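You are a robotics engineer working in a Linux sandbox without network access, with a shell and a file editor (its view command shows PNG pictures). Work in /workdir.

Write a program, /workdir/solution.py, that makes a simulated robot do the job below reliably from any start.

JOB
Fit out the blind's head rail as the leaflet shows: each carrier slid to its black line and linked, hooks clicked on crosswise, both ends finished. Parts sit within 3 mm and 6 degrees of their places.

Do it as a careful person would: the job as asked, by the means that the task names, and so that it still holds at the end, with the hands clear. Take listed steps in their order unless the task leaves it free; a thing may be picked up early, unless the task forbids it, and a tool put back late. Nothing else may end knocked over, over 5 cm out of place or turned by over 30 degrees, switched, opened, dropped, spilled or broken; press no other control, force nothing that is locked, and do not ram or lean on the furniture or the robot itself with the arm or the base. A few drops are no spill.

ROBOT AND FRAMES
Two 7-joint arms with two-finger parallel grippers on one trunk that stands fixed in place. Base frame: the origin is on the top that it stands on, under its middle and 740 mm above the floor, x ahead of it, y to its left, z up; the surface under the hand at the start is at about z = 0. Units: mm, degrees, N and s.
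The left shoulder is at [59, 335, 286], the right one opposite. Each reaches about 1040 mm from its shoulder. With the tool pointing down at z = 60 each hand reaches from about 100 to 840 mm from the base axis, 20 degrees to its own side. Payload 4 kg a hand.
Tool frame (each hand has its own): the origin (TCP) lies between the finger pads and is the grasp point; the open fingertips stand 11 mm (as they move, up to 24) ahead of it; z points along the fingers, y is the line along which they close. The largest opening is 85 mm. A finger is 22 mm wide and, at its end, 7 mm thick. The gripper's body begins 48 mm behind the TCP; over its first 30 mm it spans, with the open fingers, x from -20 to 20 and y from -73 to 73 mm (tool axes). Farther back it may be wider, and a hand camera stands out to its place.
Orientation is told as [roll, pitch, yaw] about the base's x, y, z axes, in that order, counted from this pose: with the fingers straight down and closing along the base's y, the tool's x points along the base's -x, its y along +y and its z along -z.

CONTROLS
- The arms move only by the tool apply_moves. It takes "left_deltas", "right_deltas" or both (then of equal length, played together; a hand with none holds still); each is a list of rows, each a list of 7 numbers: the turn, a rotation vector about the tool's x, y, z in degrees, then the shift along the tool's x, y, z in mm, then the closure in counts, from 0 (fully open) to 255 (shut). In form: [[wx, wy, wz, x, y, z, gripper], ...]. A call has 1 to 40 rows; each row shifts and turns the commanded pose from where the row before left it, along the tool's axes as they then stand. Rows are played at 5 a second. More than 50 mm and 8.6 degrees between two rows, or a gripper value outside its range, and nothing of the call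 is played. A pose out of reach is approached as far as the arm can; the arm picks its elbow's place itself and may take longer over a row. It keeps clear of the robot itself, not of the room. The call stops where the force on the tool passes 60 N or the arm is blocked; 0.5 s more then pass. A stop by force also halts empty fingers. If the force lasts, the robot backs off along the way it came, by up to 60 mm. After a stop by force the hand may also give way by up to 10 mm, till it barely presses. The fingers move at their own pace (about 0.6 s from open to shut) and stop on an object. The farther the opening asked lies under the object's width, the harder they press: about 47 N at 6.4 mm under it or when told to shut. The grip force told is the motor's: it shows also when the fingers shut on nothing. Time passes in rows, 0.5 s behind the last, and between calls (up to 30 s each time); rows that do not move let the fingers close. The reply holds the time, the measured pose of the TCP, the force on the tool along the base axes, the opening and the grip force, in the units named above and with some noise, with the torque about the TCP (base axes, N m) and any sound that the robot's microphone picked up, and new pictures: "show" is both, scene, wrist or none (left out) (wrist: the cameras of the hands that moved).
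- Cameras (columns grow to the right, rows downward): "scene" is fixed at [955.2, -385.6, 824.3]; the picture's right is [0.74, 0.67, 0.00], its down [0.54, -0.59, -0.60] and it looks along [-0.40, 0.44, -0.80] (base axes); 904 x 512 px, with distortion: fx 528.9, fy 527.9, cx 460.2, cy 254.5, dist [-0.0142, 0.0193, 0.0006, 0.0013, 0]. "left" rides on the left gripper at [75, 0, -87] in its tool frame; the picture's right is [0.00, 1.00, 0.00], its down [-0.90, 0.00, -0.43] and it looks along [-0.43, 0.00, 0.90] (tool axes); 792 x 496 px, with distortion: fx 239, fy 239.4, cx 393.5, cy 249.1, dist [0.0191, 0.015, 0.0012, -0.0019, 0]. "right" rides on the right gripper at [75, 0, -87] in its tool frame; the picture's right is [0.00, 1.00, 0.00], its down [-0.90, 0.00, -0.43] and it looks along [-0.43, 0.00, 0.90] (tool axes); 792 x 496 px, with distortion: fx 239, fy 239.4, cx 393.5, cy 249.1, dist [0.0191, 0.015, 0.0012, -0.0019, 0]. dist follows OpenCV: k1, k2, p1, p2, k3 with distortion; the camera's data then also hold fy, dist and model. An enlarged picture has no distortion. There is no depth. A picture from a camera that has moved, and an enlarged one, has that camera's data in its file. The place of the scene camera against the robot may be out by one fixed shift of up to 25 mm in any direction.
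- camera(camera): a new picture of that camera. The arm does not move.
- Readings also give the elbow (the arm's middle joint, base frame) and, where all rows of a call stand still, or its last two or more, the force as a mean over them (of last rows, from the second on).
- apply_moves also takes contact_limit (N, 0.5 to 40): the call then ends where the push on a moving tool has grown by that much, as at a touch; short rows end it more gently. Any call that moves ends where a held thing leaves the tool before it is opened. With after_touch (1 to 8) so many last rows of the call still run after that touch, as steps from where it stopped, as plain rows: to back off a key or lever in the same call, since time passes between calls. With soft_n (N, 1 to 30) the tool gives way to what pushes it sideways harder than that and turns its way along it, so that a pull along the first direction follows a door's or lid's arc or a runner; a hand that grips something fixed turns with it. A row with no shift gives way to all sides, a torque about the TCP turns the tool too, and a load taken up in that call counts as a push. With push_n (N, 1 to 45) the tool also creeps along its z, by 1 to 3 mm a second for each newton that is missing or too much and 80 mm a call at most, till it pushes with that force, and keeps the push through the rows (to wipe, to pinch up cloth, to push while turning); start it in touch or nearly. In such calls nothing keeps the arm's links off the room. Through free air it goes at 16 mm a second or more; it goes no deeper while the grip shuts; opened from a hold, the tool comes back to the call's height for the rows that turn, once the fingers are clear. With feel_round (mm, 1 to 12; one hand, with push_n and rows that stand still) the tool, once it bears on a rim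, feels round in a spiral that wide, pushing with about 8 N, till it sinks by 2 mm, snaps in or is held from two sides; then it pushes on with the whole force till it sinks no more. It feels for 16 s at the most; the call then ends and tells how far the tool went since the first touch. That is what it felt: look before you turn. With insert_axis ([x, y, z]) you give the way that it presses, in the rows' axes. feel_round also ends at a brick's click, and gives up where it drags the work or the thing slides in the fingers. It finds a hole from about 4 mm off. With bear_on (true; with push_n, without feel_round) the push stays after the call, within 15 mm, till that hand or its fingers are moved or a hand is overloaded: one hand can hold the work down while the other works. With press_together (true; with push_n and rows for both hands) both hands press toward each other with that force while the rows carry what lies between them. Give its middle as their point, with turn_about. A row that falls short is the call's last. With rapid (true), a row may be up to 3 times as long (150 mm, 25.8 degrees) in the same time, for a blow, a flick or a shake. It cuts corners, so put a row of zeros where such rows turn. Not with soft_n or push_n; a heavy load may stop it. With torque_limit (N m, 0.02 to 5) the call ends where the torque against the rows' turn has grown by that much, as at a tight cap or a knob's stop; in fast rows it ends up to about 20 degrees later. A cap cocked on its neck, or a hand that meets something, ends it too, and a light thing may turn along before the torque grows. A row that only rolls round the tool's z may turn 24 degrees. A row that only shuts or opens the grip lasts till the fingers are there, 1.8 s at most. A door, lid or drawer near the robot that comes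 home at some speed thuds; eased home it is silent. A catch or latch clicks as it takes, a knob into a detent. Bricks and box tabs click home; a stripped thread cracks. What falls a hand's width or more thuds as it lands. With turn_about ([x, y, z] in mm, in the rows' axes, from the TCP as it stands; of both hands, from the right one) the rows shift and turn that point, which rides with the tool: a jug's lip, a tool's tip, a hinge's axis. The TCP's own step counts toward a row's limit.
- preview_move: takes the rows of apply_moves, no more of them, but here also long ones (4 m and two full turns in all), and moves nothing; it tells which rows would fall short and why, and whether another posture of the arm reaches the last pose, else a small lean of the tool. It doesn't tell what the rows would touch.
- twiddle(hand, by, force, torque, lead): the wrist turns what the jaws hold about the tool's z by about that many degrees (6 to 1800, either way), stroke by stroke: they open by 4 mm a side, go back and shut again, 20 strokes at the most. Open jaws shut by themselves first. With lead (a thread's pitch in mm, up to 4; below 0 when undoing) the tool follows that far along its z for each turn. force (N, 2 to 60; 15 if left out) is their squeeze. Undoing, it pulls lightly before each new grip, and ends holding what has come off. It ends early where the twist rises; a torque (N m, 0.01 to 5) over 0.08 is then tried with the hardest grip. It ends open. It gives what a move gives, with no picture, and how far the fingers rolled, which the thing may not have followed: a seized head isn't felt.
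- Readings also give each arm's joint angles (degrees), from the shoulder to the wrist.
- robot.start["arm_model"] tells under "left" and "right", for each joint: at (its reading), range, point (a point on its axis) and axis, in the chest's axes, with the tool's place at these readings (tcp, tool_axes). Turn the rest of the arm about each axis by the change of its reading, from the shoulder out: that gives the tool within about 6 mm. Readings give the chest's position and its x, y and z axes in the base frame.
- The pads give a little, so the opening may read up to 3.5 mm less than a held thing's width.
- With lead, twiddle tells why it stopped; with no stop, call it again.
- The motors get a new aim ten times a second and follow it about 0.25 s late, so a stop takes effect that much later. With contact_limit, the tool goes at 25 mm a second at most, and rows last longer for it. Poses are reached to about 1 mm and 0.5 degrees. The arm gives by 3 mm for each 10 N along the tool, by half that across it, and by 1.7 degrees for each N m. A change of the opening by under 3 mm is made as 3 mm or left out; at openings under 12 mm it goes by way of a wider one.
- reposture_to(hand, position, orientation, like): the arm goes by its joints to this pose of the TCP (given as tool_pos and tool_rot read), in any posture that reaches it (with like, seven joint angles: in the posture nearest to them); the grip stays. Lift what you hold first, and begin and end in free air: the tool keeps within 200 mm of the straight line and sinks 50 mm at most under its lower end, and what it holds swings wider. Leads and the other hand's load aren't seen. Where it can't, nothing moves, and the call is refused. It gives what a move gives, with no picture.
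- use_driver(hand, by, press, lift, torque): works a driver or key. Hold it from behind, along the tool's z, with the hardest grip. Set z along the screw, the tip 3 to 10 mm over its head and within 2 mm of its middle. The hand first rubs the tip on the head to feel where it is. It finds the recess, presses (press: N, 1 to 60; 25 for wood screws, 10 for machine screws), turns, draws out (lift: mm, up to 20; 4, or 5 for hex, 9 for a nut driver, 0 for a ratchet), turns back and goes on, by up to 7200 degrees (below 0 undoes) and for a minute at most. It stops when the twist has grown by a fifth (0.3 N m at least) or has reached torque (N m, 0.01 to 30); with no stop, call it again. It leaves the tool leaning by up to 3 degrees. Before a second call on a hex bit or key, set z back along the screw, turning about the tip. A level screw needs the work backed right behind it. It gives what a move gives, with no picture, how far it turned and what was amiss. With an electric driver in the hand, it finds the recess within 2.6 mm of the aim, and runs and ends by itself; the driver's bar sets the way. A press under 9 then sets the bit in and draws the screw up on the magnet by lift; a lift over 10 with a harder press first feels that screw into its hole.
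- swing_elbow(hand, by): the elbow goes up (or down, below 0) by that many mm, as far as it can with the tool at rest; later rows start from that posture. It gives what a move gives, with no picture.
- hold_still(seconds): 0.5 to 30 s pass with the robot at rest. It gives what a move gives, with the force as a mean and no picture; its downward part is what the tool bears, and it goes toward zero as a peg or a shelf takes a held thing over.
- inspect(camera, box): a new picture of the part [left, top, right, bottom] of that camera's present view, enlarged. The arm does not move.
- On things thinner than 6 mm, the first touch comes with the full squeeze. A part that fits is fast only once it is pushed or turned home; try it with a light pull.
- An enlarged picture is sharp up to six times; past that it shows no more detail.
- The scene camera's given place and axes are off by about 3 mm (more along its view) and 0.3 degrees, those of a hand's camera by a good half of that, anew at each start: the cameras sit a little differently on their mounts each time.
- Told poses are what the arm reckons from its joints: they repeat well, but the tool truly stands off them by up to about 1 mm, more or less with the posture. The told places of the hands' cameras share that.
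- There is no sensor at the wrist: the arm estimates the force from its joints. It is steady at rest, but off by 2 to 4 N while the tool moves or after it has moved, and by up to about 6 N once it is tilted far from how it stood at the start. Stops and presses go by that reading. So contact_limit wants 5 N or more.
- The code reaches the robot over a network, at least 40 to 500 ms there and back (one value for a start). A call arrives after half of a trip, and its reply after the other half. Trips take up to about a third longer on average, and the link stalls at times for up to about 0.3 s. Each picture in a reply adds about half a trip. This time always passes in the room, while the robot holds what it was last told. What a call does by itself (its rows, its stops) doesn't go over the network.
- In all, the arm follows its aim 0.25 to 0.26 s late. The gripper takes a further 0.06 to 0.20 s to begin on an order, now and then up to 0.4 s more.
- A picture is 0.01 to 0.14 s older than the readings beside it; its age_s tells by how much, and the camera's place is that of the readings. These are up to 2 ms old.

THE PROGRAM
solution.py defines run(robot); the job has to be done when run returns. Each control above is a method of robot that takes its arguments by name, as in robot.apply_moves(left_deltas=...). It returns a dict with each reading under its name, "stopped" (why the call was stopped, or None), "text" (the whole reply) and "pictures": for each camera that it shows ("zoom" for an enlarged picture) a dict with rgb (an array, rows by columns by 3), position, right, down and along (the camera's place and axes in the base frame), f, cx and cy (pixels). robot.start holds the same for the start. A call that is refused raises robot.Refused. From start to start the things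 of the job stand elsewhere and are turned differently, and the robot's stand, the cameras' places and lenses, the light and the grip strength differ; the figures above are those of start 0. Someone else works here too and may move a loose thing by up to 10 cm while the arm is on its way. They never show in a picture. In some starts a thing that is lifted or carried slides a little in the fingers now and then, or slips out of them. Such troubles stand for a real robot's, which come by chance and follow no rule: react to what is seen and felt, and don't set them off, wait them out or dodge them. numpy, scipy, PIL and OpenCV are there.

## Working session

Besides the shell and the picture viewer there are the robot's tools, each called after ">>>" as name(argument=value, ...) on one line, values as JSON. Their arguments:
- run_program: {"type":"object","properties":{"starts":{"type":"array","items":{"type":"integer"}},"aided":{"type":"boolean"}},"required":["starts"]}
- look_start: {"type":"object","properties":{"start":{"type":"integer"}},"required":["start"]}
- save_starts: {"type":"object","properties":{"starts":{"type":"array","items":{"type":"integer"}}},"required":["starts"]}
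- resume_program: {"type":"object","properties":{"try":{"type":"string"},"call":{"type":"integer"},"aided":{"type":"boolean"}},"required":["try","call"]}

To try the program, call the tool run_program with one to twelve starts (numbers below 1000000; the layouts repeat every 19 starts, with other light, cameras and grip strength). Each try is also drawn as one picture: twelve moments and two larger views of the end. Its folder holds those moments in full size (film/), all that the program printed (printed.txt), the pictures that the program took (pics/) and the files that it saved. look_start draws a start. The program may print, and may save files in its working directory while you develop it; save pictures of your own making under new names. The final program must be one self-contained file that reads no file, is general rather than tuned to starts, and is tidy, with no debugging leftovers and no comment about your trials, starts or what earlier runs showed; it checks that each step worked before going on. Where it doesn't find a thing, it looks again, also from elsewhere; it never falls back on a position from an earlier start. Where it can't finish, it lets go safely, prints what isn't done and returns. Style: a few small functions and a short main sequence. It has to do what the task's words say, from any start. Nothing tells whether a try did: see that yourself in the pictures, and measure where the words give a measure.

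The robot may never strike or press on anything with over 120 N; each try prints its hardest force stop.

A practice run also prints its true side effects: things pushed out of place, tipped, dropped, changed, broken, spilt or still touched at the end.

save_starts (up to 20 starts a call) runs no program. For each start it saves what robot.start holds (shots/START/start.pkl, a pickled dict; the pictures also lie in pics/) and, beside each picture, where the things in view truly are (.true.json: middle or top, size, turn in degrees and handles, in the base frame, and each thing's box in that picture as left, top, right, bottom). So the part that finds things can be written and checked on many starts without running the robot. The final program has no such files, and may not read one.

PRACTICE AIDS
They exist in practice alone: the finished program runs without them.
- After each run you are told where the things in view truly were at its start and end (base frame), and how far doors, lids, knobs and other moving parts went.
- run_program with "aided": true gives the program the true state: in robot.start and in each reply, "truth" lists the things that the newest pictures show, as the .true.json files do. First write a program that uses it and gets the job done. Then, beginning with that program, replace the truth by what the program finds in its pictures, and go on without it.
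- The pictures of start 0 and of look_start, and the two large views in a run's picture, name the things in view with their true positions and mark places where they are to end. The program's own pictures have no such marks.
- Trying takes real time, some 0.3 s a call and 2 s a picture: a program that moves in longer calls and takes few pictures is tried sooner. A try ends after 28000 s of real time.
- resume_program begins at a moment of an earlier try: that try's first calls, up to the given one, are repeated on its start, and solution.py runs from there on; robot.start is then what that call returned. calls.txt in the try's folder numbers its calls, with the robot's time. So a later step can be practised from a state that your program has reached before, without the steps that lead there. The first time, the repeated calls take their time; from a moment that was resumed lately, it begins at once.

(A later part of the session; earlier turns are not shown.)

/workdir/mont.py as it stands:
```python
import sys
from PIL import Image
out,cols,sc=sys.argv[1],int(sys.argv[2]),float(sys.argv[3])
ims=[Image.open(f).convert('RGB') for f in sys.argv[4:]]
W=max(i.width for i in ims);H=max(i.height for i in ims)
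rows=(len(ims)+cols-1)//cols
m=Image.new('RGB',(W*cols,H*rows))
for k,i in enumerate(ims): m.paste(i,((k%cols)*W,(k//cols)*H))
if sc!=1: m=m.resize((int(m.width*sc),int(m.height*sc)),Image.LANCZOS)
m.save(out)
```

```bash
cd /workdir; for r in 003_start5 004_start5; do ls runs/$r runs/$r/pics | head -50; done; for r in 011 012 014 015 016 017; do echo == $r; sed -n '/^def run/,/^$/p' runs/${r}_start5/solution.py | head -70; cat runs/${r}_start5/printed.txt | head -40; done
```

```text
runs/003_start5:
calls.txt
film
film.png
pics
printed.txt
solution.py

runs/003_start5/pics:
000_left.json
000_left.png
000_right.json
000_right.png
000_scene.json
000_scene.png
001_zoom.json
001_zoom.png
002_zoom.json
002_zoom.png
003_zoom.json
003_zoom.png
004_zoom.json
004_zoom.png
005_zoom.json
005_zoom.png
006_zoom.json
006_zoom.png
007_zoom.json
007_zoom.png
008_zoom.json
008_zoom.png
runs/004_start5:
calls.txt
film
film.png
pics
printed.txt
solution.py

runs/004_start5/pics:
000_left.json
000_left.png
000_right.json
000_right.png
000_scene.json
000_scene.png
005_left.json
005_left.png
006_zoom.json
006_zoom.png
007_zoom.json
007_zoom.png
008_zoom.json
008_zoom.png
009_zoom.json
009_zoom.png
010_zoom.json
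010_zoom.png
011_zoom.json
011_zoom.png
012_zoom.json
012_zoom.png
013_zoom.json
013_zoom.png
014_zoom.json
014_zoom.png
015_zoom.json
015_zoom.png
016_zoom.json
016_zoom.png
017_zoom.json
017_zoom.png
== 011
def run(robot):
    L,R=Arm(robot,'left'),Arm(robot,'right')
    R.move(pose([*R.T[:2,3],335],R.T[:3,:3]),upright_tool([350,-520,300],-40))
    print('cal',L.calibrate(),L.correction[:3,3])
    t=truth(robot,'rail')[0]; rail=pose([*t['centre'][:2],0])@turn(t['yaw']*Z)@shift(-215)
    L.set_fingers(85); vs=[]
    for x in (100,420):
        L.move(rail@upright_tool([x,0,160])); vs.append(L.photo(moved(rail,box(x-100,x+60,-40,40,0,30))))
    rail,s=fit(RAIL,rail,vs,slack=LEVEL); print('rail',rail[:3,3],turn_between(np.eye(4),rail),s)
    D=[]
    for x in (390,310,230,150,70,20):
        L.move(rail@upright_tool([x+40,0,100],0)); v=L.photo(moved(rail,box(x-85,x+55,-40,40,0,30))); D.append(v)
        print(x,lines(v,rail))
    pickle.dump([(v.rgb,v.pose,v.f,v.centre) for v in D],open('rail.pkl','wb'))
    L.move(shift(z=60)@L.aim,rail@upright_tool([420,0,160]))
    c=np.array([482,310,32.]); vs=pair(L,c)
    T,s=locate(CARRIER,[shift(c[0],c[1],8)@turn(a*Z) for a in range(-90,90,8)],vs,(8,8,2)); print('carrier',T[:3,3],s)
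    G=upright_tool([0,0,25+tip_length(19)])
    L.set_fingers(40)
    L.move(T@shift(z=40)@G); r=L.move(T@G,contact_limit=8)
    L.set_fingers(0)
    hold=inv(L.T)@T
    L.move(shift(z=60)@L.aim)
    goal=rail@shift(LENGTH+18+6,0,3.5)
    L.move(shift(z=60)@goal@inv(hold)); L.move(shift(z=10)@goal@inv(hold))
    pts=moved(rail,box(LENGTH-60,LENGTH+45,-35,35,0,50))
    for i in range(2):
        hold,rail=both(L,CARRIER,hold,rail,f'pre{i}',pts)
        goal=rail@shift(LENGTH+18+4,0,3.3)
        L.move(goal@inv(hold)@inv(L.T)@L.aim if i else goal@inv(hold))
    print('off',rel(goal,L.T@hold))
    for i,d in enumerate((10,15,22)):
        r=L.move(shift(*(-d*rail[:3,0]))@L.aim,contact_limit=10); rep(L,f'in {d}',r); print('   at',rel(rail,L.T@hold))
        hold,rail=both(L,CARRIER,hold,rail,f'in{i}',pts)
    T=L.T@hold
    L.set_fingers(28); L.move(shift(*(35*rail[:3,0]))@L.aim); L.set_fingers(0); rep(L,'shut')
    x=(inv(rail)@T)[0,3]+18+11
    L.move(rail@upright_tool([x+5,0,19+tip_length(0)])); rep(L,'low')
    for x in (380,300,200,100,LINES[0]+1.5+29):
        r=L.move(rail@upright_tool([x,0,19+tip_length(0)]),contact_limit=10); rep(L,f'push {x}',r)
        v=L.photo(moved(rail,box(x-110,x+10,-35,35,0,50))); v.blockers=[(pads(1),L.T)]
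        T,s=fit(CARRIER,rail@shift(x-29,0,3.1),[v]); v.blockers+=[(CARRIER,T)]
        r2,s2=fit(RAIL,rail,[v],(5,3,2,1.2,.7,.4),slack=LEVEL); print('  carrier',rel(rail,T),round(s,2),'rail',rel(rail,r2),round(s2,2)); ov(v,[(CARRIER,T),(RAIL,r2)],f'push{int(x)}')
    L.move(shift(*(5*rail[:3,0]))@L.aim); L.move(shift(z=80)@L.aim); rep(L,'up')
cal 0.7932650572913066 [-1.54 -0.23  3.37]
rail [ 371.21 -233.47    1.99] [-0.    0.   90.08] 0.7465313255930569
390 [378.35]
310 [297.8]
230 [216.85]
150 [135.2]
70 [54.45]
20 [53.75]
carrier [482.29 310.89   8.05] 0.7702764880090848
pre0 held [-0.42 -0.09  0.27 -0.1  -0.12  0.06] 0.73 rail [-0.36  0.64 -1.86  0.  ] 0.93
pre1 held [ 0.03 -0.04  0.07 -0.03 -0.09  0.02] 0.65 rail [-0.08  0.06 -0.43 -0.  ] 0.94
off [-0.94 -0.31  0.39  0.11 -0.39 -0.08]
in 10 F [1.4 1.5 0.8] w 18.8 err [ 0.73  0.17 -0.82]  
   at [440.67  -0.39   3.89   0.11  -0.29  -0.08]
in0 held [ 0.22  0.02 -0.3  -0.01 -0.04 -0.01] 0.56 rail [-0.36  0.1   0.1  -0.  ] 0.93
in 15 F [-0.7  1.5  2.3] w 18.8 err [ 0.03  0.39 -0.92]  
   at [426.96  -0.25   3.59   0.1   -0.33  -0.1 ]
in1 held [ 0.07 -0.02 -0.1  -0.    0.05  0.02] 0.54 rail [-0.08  0.13  0.09 -0.  ] 0.9
in 22 F [1.7 2.7 0.7] w 18.8 err [ 0.43  0.02 -0.63]  
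   at [404.71  -0.77   3.1    0.09  -0.28  -0.17]
in2 held [ 0.09  0.   -0.1  -0.01 -0.06  0.02] 0.55 rail [-0.16 -0.36  0.14 -0.  ] 0.88
shut F [-0.3  1.6  0.8] w 0.0 err [ 0.43  0.37 -0.82]  
low F [-0.6  2.4 -0.2] w 0.0 err [ 0.12 -0.29 -0.08]  
push 380 F [0.8 2.5 1. ] w 0.0 err [ 0.68  0.5  -0.28]  
  carrier [351.76   4.76   1.89   6.59  -0.59   0.08] 0.43 rail [ 0.48 -0.53 -0.08  0.    0.    0.11] 0.77
push 300 F [-1.   2.  -0.2] w 0.0 err [ 0.09  0.01 -0.28]  
  carrier [271.74   3.7    2.61   6.14  -0.63   0.51] 0.47 rail [ 0.2  -0.12 -0.16  0.   -0.    0.02] 0.7
push 200 F [-0.4  1.4  0.1] w 0.0 err [ 0.28  0.25 -0.78]  
  carrier [171.84   3.99   2.19   6.23  -0.69   0.09] 0.47 rail [ 0.25 -0.15 -0.04  0.   -0.    0.02] 0.7
push 100 F [ 0.4  1.3 -0.3] w 0.0 err [0.18 0.4  0.03]  
  carrier [73.44  3.93  1.7   6.49 -2.62  0.05] 0.44 rail [ 0.8  -0.12  1.66 -0.    0.    0.07] 0.6
push 84.0 F [ 0.8  2.8 -0.3] w 0.0 err [-0.12  0.42 -0.07]  
  carrier [56.91  3.68  1.97  6.25 -1.93 -0.04] 0.44 rail [ 0.27 -0.33  1.73 -0.   -0.    0.27] 0.53
up F [-0.9  1.6  0.3] w 0.0 err [ 0.09  0.11 -1.57]  
== 012
def run(robot):
    L,R=arms_at(robot,5)
    L.move(upright_tool([450,100,250],60),upright_tool([450,400,250],30)); print(L.calibrate(),R.calibrate())
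    rail=pose([371,-234.2,0])@turn(90.08*Z)
    R.move(upright_tool([450,-400,200],-20))
    c=np.array([498,-338,24.]); vs=pair(R,c)
    T,s=locate(HOOK,[shift(c[0],c[1],8)@turn(a*Z) for a in range(0,180,10)],vs,(8,8,2)); print('hook',T[:3,3],turn_between(np.eye(4),T),s)
    T=T if T[1,0]>0 else T@turn(180*Z)
    G=upright_tool([0,0,14+tip_length(6)],90)
    R.set_fingers(25)
    R.move(T@shift(z=40)@G); r=R.move(T@G,contact_limit=8); rep(R,'down',r); print(R.joints)
    R.set_fingers(0); rep(R,'grip')
    hold=inv(R.T)@T
    R.move(shift(z=90)@R.aim)
    C=rail@shift(LINES[0]+1,0,3.1)
    R.move(C@shift(0,0,49+35)@inv(hold))
    v=R.photo(moved(C,box(-45,45,-25,25,20,100))); v.blockers=[(pads(R.width),R.T)]
    T,s=fit(HOOK,R.T@hold,[v],slack=(.3,3,3,5,.5,.5)); print('held',rel(R.T@hold,T),s); hold=inv(R.T)@T
    v.blockers+=[(HOOK,T),(RAIL,rail)]
    C2,s=fit(CARRIER,C,[v],slack=(9,9,.5,.01,.01,1)); print('carrier',rel(C,C2),s); v.blockers.pop(1); ov(v,[(HOOK,T),(CARRIER,C2)],'hook')
    C=C2
    R.move(C@shift(0,0,51)@inv(hold)); print('off',rel(C,R.T@hold))
    for i in range(14):
        r=R.move(shift(z=-1.5)@R.aim); print(rel(C,R.T@hold)[:3],R.force,r,extra(R))
        if R.force[2]>45: break
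    v=R.photo(moved(C,box(-45,45,-25,25,20,70))); ov(v,[(HOOK,R.T@hold)],'hook2')
    R.move(C@shift(0,0,41)@inv(hold)); rep(R,'relax')
    R.set_fingers(25); R.move(shift(z=60)@R.aim); rep(R,'up')
    v=R.photo(moved(C,box(-45,45,-25,25,20,70))); T,s=fit(HOOK,C@shift(z=40.6),[v]); print('seat',rel(C,T),s); ov(v,[(HOOK,T)],'hook3')
0.7782519066807366 0.8255638016003994
hook [ 497.96 -338.34    7.73] [-0.55 -0.29 91.9 ] 0.7644761768383835
down F [-1.3 -0.5  0.7] w 25.2 err [ 19.46  36.3  -25.81]  
[33.6, 95.1, 117.1, 103.8, -88.8, 117.5, -175.4]
grip F [-1.5 -0.5  0.8] w 0.0 err [ 19.36  36.2  -25.81]  
held [0. 0. 0. 0. 0. 0.] 0.0
carrier [-2.91  0.01  0.02 -0.   -0.   -0.17] 0.7549998565234929
off [-369.97  -55.11   77.94    0.29    0.77  113.49]
[-370.05  -55.09   77.25] [0.9 0.7 0. ] None []
[-370.15  -55.19   76.05] [0.7 0.4 0.1] None []
[-370.27  -55.41   74.54] [0.8 0.2 0.3] None []
[-370.27  -55.21   72.44] [ 0.3 -0.1  0.2] None []
[-370.17  -55.31   71.24] [0.4 0.  0.1] None []
[-369.87  -55.31   69.14] [0.7 0.3 0. ] None []
[-369.97  -55.21   68.04] [ 0.4  0.2 -0.2] None []
[-369.97  -55.01   67.14] [ 0.4  0.1 -0.2] None []
[-369.87  -55.31   65.04] [ 0.   0.3 -0.3] None []
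[-369.97  -55.21   64.04] [ 0.3  0.4 -0.1] None []
[-369.97  -55.41   61.54] [-0.2  0.7 -0.1] None []
[-369.95  -55.39   60.75] [0.  0.5 0.1] None []
[-370.25  -55.19   59.85] [-0.1  0.5  0.1] None []
[-369.97  -55.11   57.64] [0.1 0.4 0.3] None []
relax F [-0.6  0.6 -1. ] w 0.0 err [-300.4   -63.67  -27.32]  
up F [ 0.6  0.5 -1.2] w 24.8 err [-299.88  -64.11  -27.92]  
seat [11.57  3.72 32.11  5.63  4.69  0.29] 0.3055623246105738
== 014
def run(robot):
    L,R=arms_at(robot,5)
    go(L,upright_tool([450,400,200],90)); print(L.calibrate(),R.calibrate())
    rail=pose([371,-234.2,0])@turn(90.08*Z)
    c=np.array([498,-338,24.]); vs=pair(R,c,120)
    T,s=locate(HOOK,[shift(c[0],c[1],8)@turn(a*Z) for a in range(0,180,10)],vs,(8,8,2)); print('hook',T[:3,3],turn_between(np.eye(4),T),s)
    G=upright_tool([0,0,14+tip_length(6)],90)
    T=min((T,T@turn(180*Z)),key=lambda T:R.strain(T@G))
    R.set_fingers(16)
    go(R,T@shift(z=30)@G,100); r=R.move(T@G,contact_limit=8); rep(R,'down',r)
    R.set_fingers(0); rep(R,'grip')
    hold=inv(R.T)@T
    C=rail@shift(LINES[0]+1,0,3.1); C=min((C,C@turn(180*Z)),key=lambda T:R.strain(T@G))
    go(R,C@shift(0,0,49+35)@inv(hold))
    v=R.photo(moved(C,box(-45,45,-25,25,20,100))); v.blockers=[(pads(R.width),R.T)]
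    T,s=fit(HOOK,R.T@hold,[v],slack=(.3,3,3,5,.5,.5)); print('held',rel(R.T@hold,T),s); hold=inv(R.T)@T
    v.blockers+=[(HOOK,T),(RAIL,rail)]
    C2,s=fit(CARRIER,C,[v],slack=(9,9,.5,.01,.01,1)); print('carrier',rel(C,C2),s); v.blockers.pop(1); ov(v,[(HOOK,T),(CARRIER,C2)],'hook')
    C=C2
    settle(R,C@shift(0,0,51)@inv(hold)); print('off',rel(C,R.T@hold))
    for i in range(16):
        r=R.move(shift(z=-1.5)@R.aim); print(rel(C,R.T@hold)[:3],R.force,r,extra(R))
        if R.force[2]>45 or r: break
    R.move(shift(z=12)@R.aim); rep(R,'relax'); print(rel(C,R.T@hold)[:3])
    R.set_fingers(25); R.move(shift(z=40)@R.aim); rep(R,'up')
    v=R.photo(moved(C,box(-45,45,-25,25,20,70))); T,s=fit(HOOK,C@shift(z=40.6),[v]); print('seat',rel(C,T),s); ov(v,[(HOOK,T)],'hook3')
   go [454.  56.  99.] [ -4.  18.   8. 105.  -3.  56. 104.] elbow drop 1 err 1.1 
0.8322999639133551 0.8166018823257188
   go [392.  36.  59.] [ 21.  29.  32. 118. -23.  40. -35.] elbow drop 11 err 2.1 
   go [485.  46.  66.] [ 26.  38.  32.  99. -25.  50. -43.] elbow drop 15 err 1.0 
hook [ 498.43 -338.53    7.73] [-0.14 -0.23 90.85] 0.767207795098766
   go [445.  38.  -2.] [  8.  35.  13. 107. -12.  39.  13.] elbow drop 3 err 0.8 
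down F [-0.5  1.2 -0.1] w 15.2 err [-0.07  0.05 -0.08]  
grip F [-0.4  1.2 -0.1] w 6.4 err [-0.17  0.05  0.02]  
   go [376.  39.  27.] [ 36.  20.  13. 121.  -8.  39. -17.] elbow drop 1 err 0.7 
held [-0.04  1.28 -0.2   1.31 -0.03  0.01] 0.6470040438231084
carrier [-1.55 -0.09  0.04 -0.    0.   -0.36] 0.7824763518113717
   settled 5 [-0.43 -0.18 -0.02]
off [ 0.    0.55 50.98  0.17 -0.28  0.05]
[ 0.1   0.72 49.58] [-0.8 -0.4  0.4] None []
[ 0.11  0.15 48.38] [-0.7 -0.4  0.9] None []
[ 0.21  0.15 47.28] [-0.7 -0.6  0.6] None []
[ 0.11  0.32 44.88] [-0.9 -0.6  0.7] None []
[ 0.31  0.22 44.18] [-1.1 -0.2  0.9] None []
[ 0.31  0.42 41.88] [-1.1 -0.4  0.9] None []
[ 0.41  0.32 41.58] [-1.1 -0.1  2.8] None []
[ 0.41  0.32 41.48] [-1.9 -0.5  6.1] None []
[ 0.51  0.32 41.48] [-2.3 -0.8  8.7] None []
[ 0.51  0.32 41.38] [-3.2 -1.3 13.8] None []
[ 0.31  0.32 41.48] [-3.8 -1.6 16.2] None []
[ 0.31  0.32 41.38] [-4.8 -2.  21. ] None []
[ 0.61  0.39 40.18] [-4.6 -2.2 21.7] None ['heard: snap']
[ 0.61  0.39 40.18] [-5.3 -2.7 26.2] None []
[ 0.67  0.39 40.18] [-5.7 -3.1 28.7] None []
[ 0.67  0.29 40.18] [-6.7 -3.5 33.6] None []
relax F [-1.5 -0.4  4.4] w 6.4 err [-0.17 -0.02  4.37]  
[ 0.7   0.59 40.28]
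up F [ 0.1  0.  -0.9] w 24.8 err [0.25 0.19 2.11]  
seat [-0.05 -0.86 40.37 -0.06 -0.01  0.57] 0.7951092697848088
== 015
def run(robot):
    L,R=arms_at(robot,5)
    print([k for k in robot.start if 'left' not in k and 'right' not in k])
    go(R,upright_tool([300,-560,200],60)); print(L.calibrate(),R.calibrate())
    rail=pose([371,-234.2,0])@turn(90.08*Z)
    c=np.array([572,215,24.]); vs=pair(L,c,90)
    T,s=locate(PLUG,[shift(c[0],c[1],8)@turn(a*Z) for a in range(0,360,10)],vs,(8,8,2)); print('plug',T[:3,3],turn_between(np.eye(4),T),s)
    G=upright_tool([11,0,12+tip_length(42)])
    L.set_fingers(52)
    go(L,T@shift(z=35)@G,100); r=L.move(T@G,contact_limit=8); rep(L,'down',r)
    L.set_fingers(0); rep(L,'grip')
    hold=inv(L.T)@T
    go(L,rail@shift(LENGTH+18,0,12)@inv(hold))
    pts=moved(rail,box(LENGTH-60,LENGTH+45,-35,35,0,50))
    for i in range(2):
        hold,rail=both(L,PLUG,hold,rail,f'pre{i}',pts)
        settle(L,rail@shift(LENGTH+15,0,.3)@inv(hold))
    for i in range(5):
        r=L.move(shift(*(-3*rail[:3,0]))@L.aim); print(rel(rail,L.T@hold),L.force,r,extra(L))
        if i>1: hold,rail=both(L,PLUG,hold,rail,f'in{i}',pts)
    L.set_fingers(52); L.move(shift(z=40)@L.aim); L.set_fingers(0)
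    v=L.photo(pts); T,s=fit(PLUG,rail@shift(LENGTH+2),[v]); print('plug',rel(rail,T),s); ov(v,[(PLUG,T),(RAIL,rail)],'loose')
    P=rail@upright_tool([LENGTH+12+11+6,0,5+tip_length(0)]); L.move(shift(z=40)@P); L.move(P,contact_limit=8)
    R.set_fingers(0); H=flip(R,rail@upright_tool([-11-2,0,5+tip_length(0)])); go(R,shift(z=50)@H); r=R.move(H,contact_limit=8); rep(R,'hold',r)
    for i in range(20):
        r=L.move(shift(*(-1.5*rail[:3,0]))@L.aim); R.read(robot.hold_still(seconds=.5)); print(rel(rail,L.T)[:3],rel(rail,R.T)[:3],L.force,R.force,r,extra(L))
        if norm(L.force)>48 or r or 'heard' in L.text: break
    L.move(shift(*(15*rail[:3,0]))@L.aim,step=4); L.move(shift(z=60)@L.aim); R.move(shift(*(-5*rail[:3,0]))@R.aim); R.move(shift(z=80)@R.aim)
    v=L.photo(pts); T,s=fit(PLUG,rail@shift(LENGTH),[v]);r2,s2=fit(RAIL,rail,[v],slack=(20,20,1,.01,.01,.1)); print('plug',rel(r2,T),s,rel(rail,r2)); ov(v,[(PLUG,T),(RAIL,r2)],'home')
['stopped', 'text', 'clock', 'chest position', 'chest axes', 'pictures', 'arm_model']
   go [396.  53.  76.] [  2.  15.  57. 118. -16.  55. -57.] elbow drop 9 err 2.2 
0.8294288240119375 0.8590274896375746
   go [482.  45.  79.] [ 14.  35.   5. 100.  -4.  46.  84.] elbow drop 0 err 0.6 
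   go [587.  58.  81.] [11. 47.  4. 75. -4. 59. 84.] elbow drop -1 err 0.9 
plug [572.34 216.     8.08] [-0.67 -0.27 89.78] 0.6870030183021578
   go [529.  48.  78.] [14. 42.  5. 90. -4. 48. 82.] elbow drop 0 err 0.5 
down F [-0.1  2.2  1.6] w 52.4 err [ 0.1  -0.07  0.25]  
grip F [-0.6  1.3  3.4] w 42.0 err [ 0.2  -0.27 -0.15]  
   go [337.  21.  70.] [ 20.  30.   3. 128.  -5.  21.  76.] elbow drop -1 err 0.5 
pre0 held [-0.69 -0.08  0.23  0.02 -0.4  -0.05] 0.61 rail [-1.    0.65  0.57  0.  ] 0.97
   settled 4 [ 0.12  0.02 -0.23]
pre1 held [-1.47 -0.05  0.69  0.01  1.89 -0.01] 0.6 rail [0.01 0.   0.02 0.  ] 0.97
   settled 4 [-0.01  0.15  0.43]
[442.58  -0.62   0.62   0.15  -0.05   0.14] [-0.3  3.5  4.4] None []
[439.78  -0.4    0.82   0.15  -0.05   0.04] [-0.2  2.4  3.9] None []
[436.62  -0.1    0.94   0.15   0.05   0.04] [0.2 3.6 4. ] None []
in2 held [ 1.24 -0.02 -0.4  -0.01 -1.8   0.04] 0.54 rail [-0.45  0.1   0.   -0.  ] 0.88
[434.91  -0.51   0.54   0.14  -1.75   0.09] [0.6 2.9 2.9] None []
in3 held [ 0.02 -0.02  0.09 -0.   -0.09  0.02] 0.51 rail [0.01 0.06 0.16 0.  ] 0.98
[431.92  -0.79   0.17   0.13  -1.84   0.11] [-0.5  2.6  3.2] None []
in4 held [ 0.29  0.01 -0.38 -0.02 -0.06  0.03] 0.48 rail [-0.05 -0.14  0.11  0.  ] 0.98
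plug [433.13  -1.88  -2.74  -2.72   1.1   -1.2 ] 0.5010769553968067
   go [335.  27. 105.] [ 39.  27.  32. 129. -27.  31. -76.] elbow drop 9 err 1.6 
hold F [-0.7  0.9 -0.5] w 0.0 err [ 0.17 -0.02  0.18]  
[457.47  -0.13  29.74] [-13.53  -0.16  29.34] [-0.2  2.4  0.2] [-0.6  1.  -0.4] None []
[455.97  -0.13  29.84] [-13.53  -0.16  29.34] [0.  1.6 0.7] [-0.6  1.  -0.4] None []
[454.47  -0.02  29.54] [-13.53  -0.16  29.34] [-0.3  1.5  0.5] [-0.6  0.9 -0.5] None []
[453.17   0.28  29.64] [-13.53  -0.16  29.34] [-0.8  1.5  0.6] [-0.6  0.8 -0.4] None []
[451.87  -0.02  29.64] [-13.43  -0.16  29.34] [-0.4  2.3  1.2] [-0.5  0.9 -0.5] None []
[450.77  -0.12  30.04] [-13.93  -0.16  29.34] [0.3 3.7 0.5] [-0.4 -1.6 -0.6] None []
[450.27   0.18  29.84] [-14.53  -0.36  29.54] [0.2 6.3 0.4] [-0.3 -3.3 -0.5] None []
[449.97   0.38  29.84] [-14.83  -0.25  29.54] [0.5 7.1 0.3] [-0.4 -3.8 -0.4] None []
[449.27   0.18  29.84] [-15.33  -0.35  29.54] [-0.1  8.6  0.7] [-0.6 -5.1 -0.2] None []
[448.47   0.29  29.94] [-16.13  -0.25  29.64] [ 0.2 10.   0.7] [-0.6 -6.8  0.1] None []
[447.67   0.59  30.04] [-17.13  -0.25  29.64] [ 0.4 11.7  2. ] [-0.7 -9.   0. ] None []
[447.17   0.89  30.04] [-17.63  -0.25  29.64] [-0.4 13.4  2.6] [ -0.7 -10.2   0. ] None []
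[446.37   0.69  29.74] [-18.03  -0.15  29.54] [-0.7 14.5  2.1] [ -0.8 -11.2  -0.2] None []
[445.37   0.79  29.84] [-19.03  -0.35  29.54] [-0.6 16.4  0.8] [ -1.  -13.3   0.1] None []
[444.87   0.89  29.84] [-19.53  -0.35  29.44] [-0.5 17.8  2.6] [ -0.9 -14.5   0.5] None []
== 016
def run(robot):
    L,R=arms_at(robot,5)
    rail=pose([371-.65,-234.2-1.5,0])@turn(90.08*Z)
    def show(tag,rp):
        L.read(rp);R.read(rp); print(tag,rel(rail,L.T)[:3],rel(rail,R.T)[:3],L.force,R.force,rp['stopped'],extra(L),rp['clock'])
    def rows(a,d,n): return [[0,0,0,*map(float,a.T[:3,:3].T@(d*rail[:3,0])),255]]*n
    show('start',robot.hold_still(seconds=.5))
    show('a',robot.apply_moves(left_deltas=rows(L,-1,8),right_deltas=rows(R,.3,8)))
    for i in range(7):
        rp=robot.apply_moves(left_deltas=rows(L,-1,3),right_deltas=rows(R,1,3)); show('b',rp)
        if 'heard' in rp['text'] or rp['stopped'] or norm(L.force)>48: break
    show('still',robot.hold_still(seconds=.5))
    show('still',robot.hold_still(seconds=2))
    show('back',robot.apply_moves(left_deltas=rows(L,2,10),right_deltas=rows(R,-2,10)))
    L.aim,R.aim=L.T,R.T
    L.move(shift(z=60)@L.aim); R.move(shift(z=80)@R.aim)
    pts=moved(rail,box(LENGTH-60,LENGTH+45,-35,35,0,50))
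    v=L.photo(pts); r2,s2=fit(RAIL,rail,[v],(5,3,2,1.2,.7,.4),slack=(20,20,1,.01,.01,.1)); T,s=fit(PLUG,r2@shift(LENGTH),[v]); print('plug',rel(r2,T),s,rel(rail,r2)); ov(v,[(PLUG,T),(RAIL,r2)],'home')
start [459.    -0.09  30.6 ] [-13.5   -0.23  30.4 ] [0.  1.3 0.7] [-0.6  0.9 -0.6] None [] 187.9
a [452.6    0.32  30.8 ] [-12.2   -0.13  30.5 ] [-1.   4.8 -1.2] [-0.6 -2.3 -0.2] None [] 190.2
b [452.4    0.32  30.8 ] [-12.2   -0.13  30.5 ] [-1.4 11.7 -0.1] [-0.9 -8.2  0.4] None [] 191.4
b [452.4    0.32  30.8 ] [-12.1   -0.13  30.5 ] [-2.1 15.8  0.6] [ -1.3 -14.5   1. ] None [] 192.7
b [452.3    0.42  30.9 ] [-12.1   -0.13  30.5 ] [-1.4 21.9  1.2] [ -1.6 -20.6   1.5] None [] 194.0
b [452.3    0.52  30.9 ] [-12.    -0.03  30.5 ] [-0.6 28.1  1.7] [ -0.9 -28.3   2.1] None [] 195.3
b [452.2    0.62  30.9 ] [-12.    -0.03  30.5 ] [-0.6 35.7  2.7] [ -1.3 -34.1   2.6] None [] 196.7
b [452.2    1.02  31.  ] [-12.    -0.13  30.6 ] [-0.1 41.3  3.4] [ -1.7 -39.9   3. ] None [] 197.9
b [452.1    1.22  31.  ] [-11.9   -0.13  30.6 ] [ 0.5 47.1  4.1] [ -2.2 -45.7   3.8] None [] 199.2
still [452.1    1.32  31.  ] [-11.9   -0.23  30.6 ] [ 0.4 47.   4. ] [ -2.1 -45.8   3.6] None [] 200.4
still [452.3    1.82  31.1 ] [-11.9   -0.23  30.6 ] [ 0.1 47.   4.1] [ -2.  -45.7   3.9] None [] 203.1
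back [452.7    0.62  30.7 ] [-12.3   -0.33  30.5 ] [-1.   7.5 -0.2] [ 0.1 -4.1 -0.5] None [] 205.8
plug [431.18  -1.54   7.37  -3.29  -9.09  -0.06] 0.2684539067619123 [ 2.32  1.89  0.42 -0.   -0.    0.  ]
== 017
def run(robot):
    L,R=arms_at(robot,5); L.correction=np.eye(4)
    rail=pose([371-.65,-234.2-1.5,0])@turn(90.08*Z)
    def show(tag,rp):
        L.read(rp);R.read(rp); print(tag,rel(rail,L.T)[:3],rel(rail,R.T)[:3],L.force,R.force,rp['stopped'],extra(L),rp['clock'])
    def rows(a,d,n): return [[0,0,0,*map(float,a.T[:3,:3].T@(d*rail[:3,0])),255]]*n
    sc=View(robot.camera(camera='scene')['pictures']['scene'])
    def shot(n):
        v=L.photo(moved(rail,box(LENGTH-15,LENGTH+15,-25,25,20,35))); cv2.imwrite(f'j{n}.png',v.rgb[...,::-1])
        u=sc.project(moved(rail,[LENGTH,0,15]))
        p=robot.inspect(camera='scene',box=[int(u[0]-75),int(u[1]-43),int(u[0]+75),int(u[1]+43)])['pictures']['zoom']; cv2.imwrite(f's{n}.png',p['rgb'][...,::-1])
    shot(0)
    show('a',robot.apply_moves(left_deltas=rows(L,-1,8),right_deltas=rows(R,.3,8))); shot(1)
    show('b',robot.apply_moves(left_deltas=rows(L,-1,21),right_deltas=rows(R,1,21))); shot(2)
    show('back',robot.apply_moves(left_deltas=rows(L,2,14),right_deltas=rows(R,-2,14))); shot(3)
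a [452.9    0.22  30.8 ] [-11.6   -0.23  30.4 ] [ 0.2  4.1 -0.2] [-0.9 -2.4 -0.1] None [] 189.8
b [452.2    1.42  30.9 ] [-11.5   -0.23  30.5 ] [ 2.  46.4  5. ] [ -2.2 -46.2   3.8] None [] 195.2
back [457.8   -1.59  30.5 ] [-17.8   -0.13  30.1 ] [ 1.5  0.  -0.3] [-0.4  1.5 -0.9] None [] 199.4
```

```bash
cd /workdir; python3 mont.py /tmp/a.png 4 0.5 runs/004_start5/pics/0{06,07,08,09,10,11,12,13,14,15,16,17}_zoom.png; python3 mont.py /tmp/b.png 4 0.5 runs/003_start5/pics/00[1-8]_zoom.png; ls runs/002_start5/pics
```

```text
000_left.json
000_left.png
000_right.json
000_right.png
000_scene.json
000_scene.png
001_zoom.json
001_zoom.png
002_zoom.json
002_zoom.png
```

View /tmp/a.png

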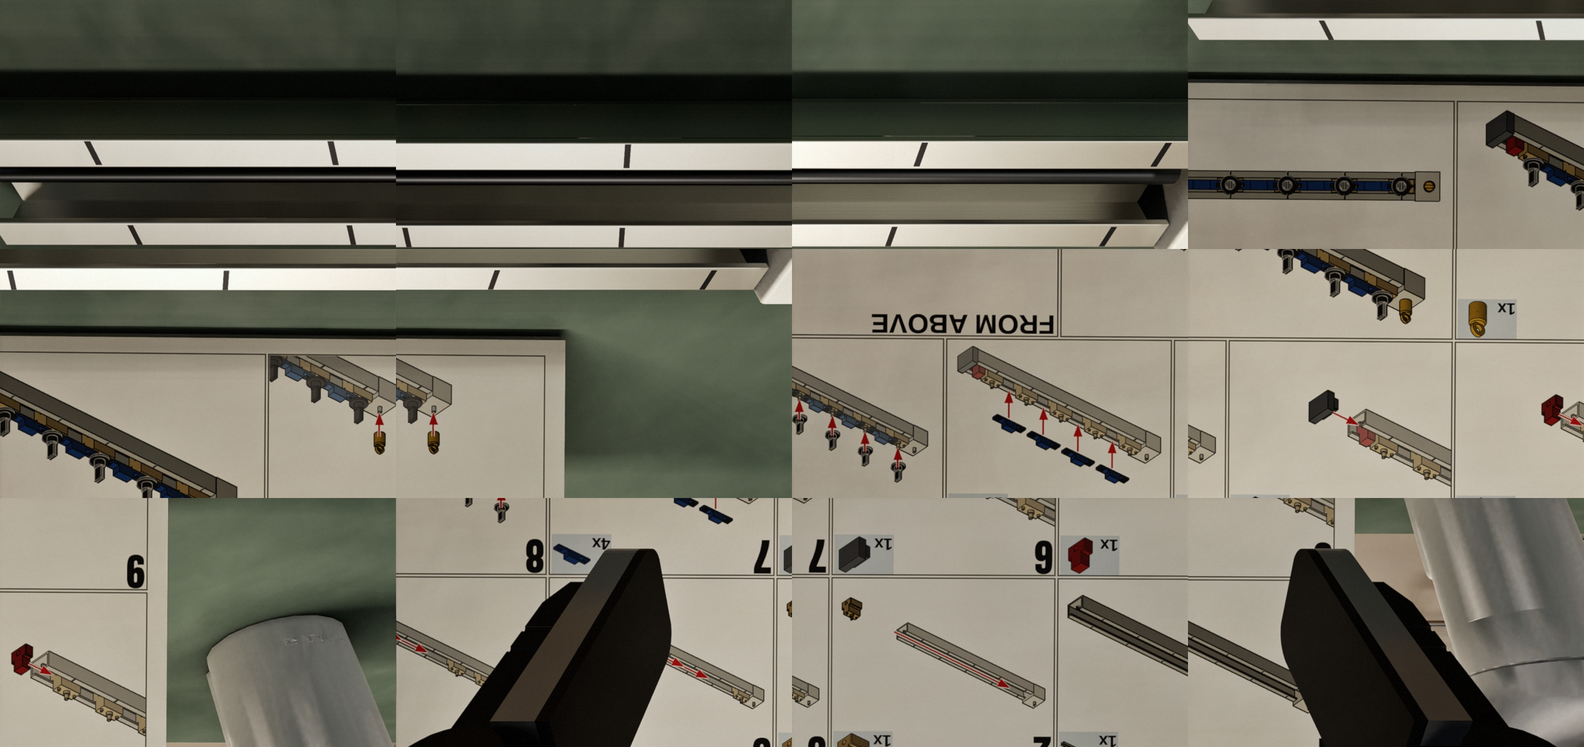

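View /tmp/b.png

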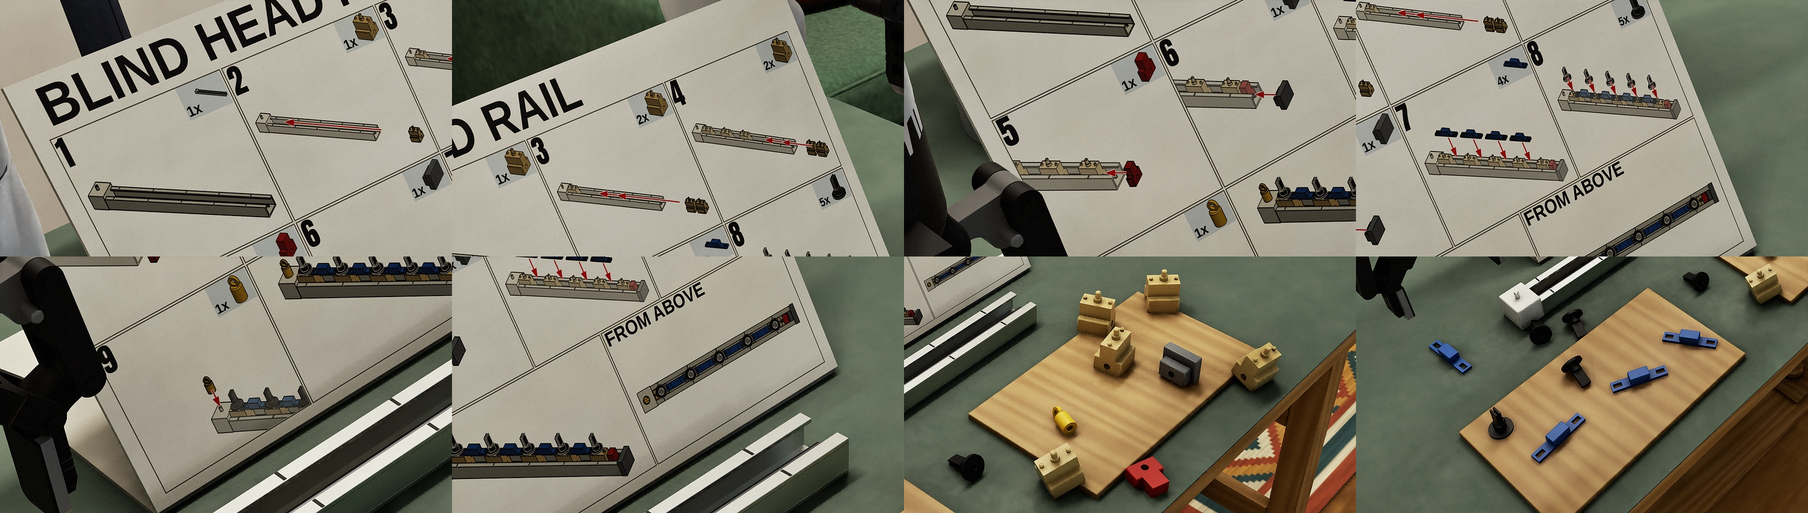

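```bash
cd /workdir; cat > /tmp/r.py <<'E'
import cv2,numpy as np
im=cv2.imread('runs/003_start5/pics/006_zoom.png'); print(im.shape)
c=cv2.resize(im[70:330,350:740],None,fx=4,fy=4,interpolation=cv2.INTER_CUBIC)
c=(255*(c/255.)**.6).astype(np.uint8)
cv2.imwrite('/tmp/a.png',c)
E
python3 /tmp/r.py; cat shots/5/pics/000_scene.true.json | head -c 2500
```

```text
(513, 904, 3)
{"time_s": 0.0, "things": [{"name": "blind head rail", "centre": [370.0, -20.0, 22.0], "size": [430.0, 42.0, 44.0], "yaw": 90.0, "tilt": 0, "foot_top_z": [0.0, 44.0], "box": [258, 202, 472, 353]}, {"name": "slat carrier", "centre": [635.0, 275.0, 28.0], "size": [36.0, 33.0, 49.0], "yaw": 81.0, "tilt": 17, "foot_top_z": [0.0, 57.0], "box": [593, 234, 625, 264]}, {"name": "slat carrier", "centre": [508.0, 188.0, 33.0], "size": [36.0, 33.0, 49.0], "yaw": -78.0, "tilt": 0, "foot_top_z": [8.0, 57.0], "box": [507, 224, 534, 255]}, {"name": "slat carrier", "centre": [452.0, 227.0, 33.0], "size": [36.0, 33.0, 49.0], "yaw": 23.0, "tilt": 0, "foot_top_z": [8.0, 57.0], "box": [497, 201, 521, 231]}, {"name": "slat carrier", "centre": [482.0, 310.0, 33.0], "size": [36.0, 33.0, 49.0], "yaw": -136.0, "tilt": 0, "foot_top_z": [8.0, 57.0], "box": [539, 188, 562, 216]}, {"name": "slat carrier", "centre": [576.0, 13.0, 30.0], "size": [36.0, 33.0, 49.0], "yaw": 68.0, "tilt": 18, "foot_top_z": [0.0, 60.0], "box": [470, 296, 502, 331]}, {"name": "red end stop", "centre": [638.0, 77.0, 7.0], "size": [14.0, 33.0, 36.0], "yaw": -170.0, "tilt": 90, "foot_top_z": [0.0, 14.0], "box": [527, 305, 555, 330]}, {"name": "grey end plug", "centre": [572.0, 215.0, 24.0], "size": [24.0, 42.0, 32.0], "yaw": 90.0, "tilt": 0, "foot_top_z": [8.0, 40.0], "box": [548, 233, 575, 261]}, {"name": "blue spacer link", "centre": [555.0, -302.0, 15.0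], "size": [67.0, 13.0, 14.0], "yaw": 95.0, "tilt": 0, "foot_top_z": [8.0, 22.0], "box": [286, 424, 333, 468]}, {"name": "blue spacer link", "centre": [361.0, -319.0, 7.0], "size": [67.0, 13.0, 14.0], "yaw": -175.0, "tilt": 0, "foot_top_z": [0.0, 14.0], "box": [198, 361, 235, 391]}, {"name": "blue spacer link", "centre": [562.0, -191.0, 15.0], "size": [67.0, 13.0, 14.0], "yaw": -115.0, "tilt": 0, "foot_top_z": [8.0, 22.0], "box": [354, 383, 404, 408]}, {"name": "blue spacer link", "centre": [565.0, -110.0, 15.0], "size": [67.0, 13.0, 14.0], "yaw": -148.0, "tilt": 0, "foot_top_z": [8.0, 22.0], "box": [398, 353, 446, 370]}, {"name": "black slat hook", "centre": [498.0, -338.0, 25.0], "size": [27.0, 27.0, 33.0], "yaw": 91.0, "tilt": 0, "foot_top_z": [8.0, 41.0], "box": [249, 419, 271, 447]}, {"name": "black slat hook", "centre": [508.0, -236.0, 16.0], "size": [27.0, 27.0, 33.0], "yaw": -6.0, "tilt": 109, "foot_top_z": [-2.0, 35.0], "box": [312, 375, 337, 404]}, {"name": "black slat hook", "centre": [410.0, -223.0, 9.0], "size": [27.0, 27.0, 33.0], "yaw": 98.0, "t
```

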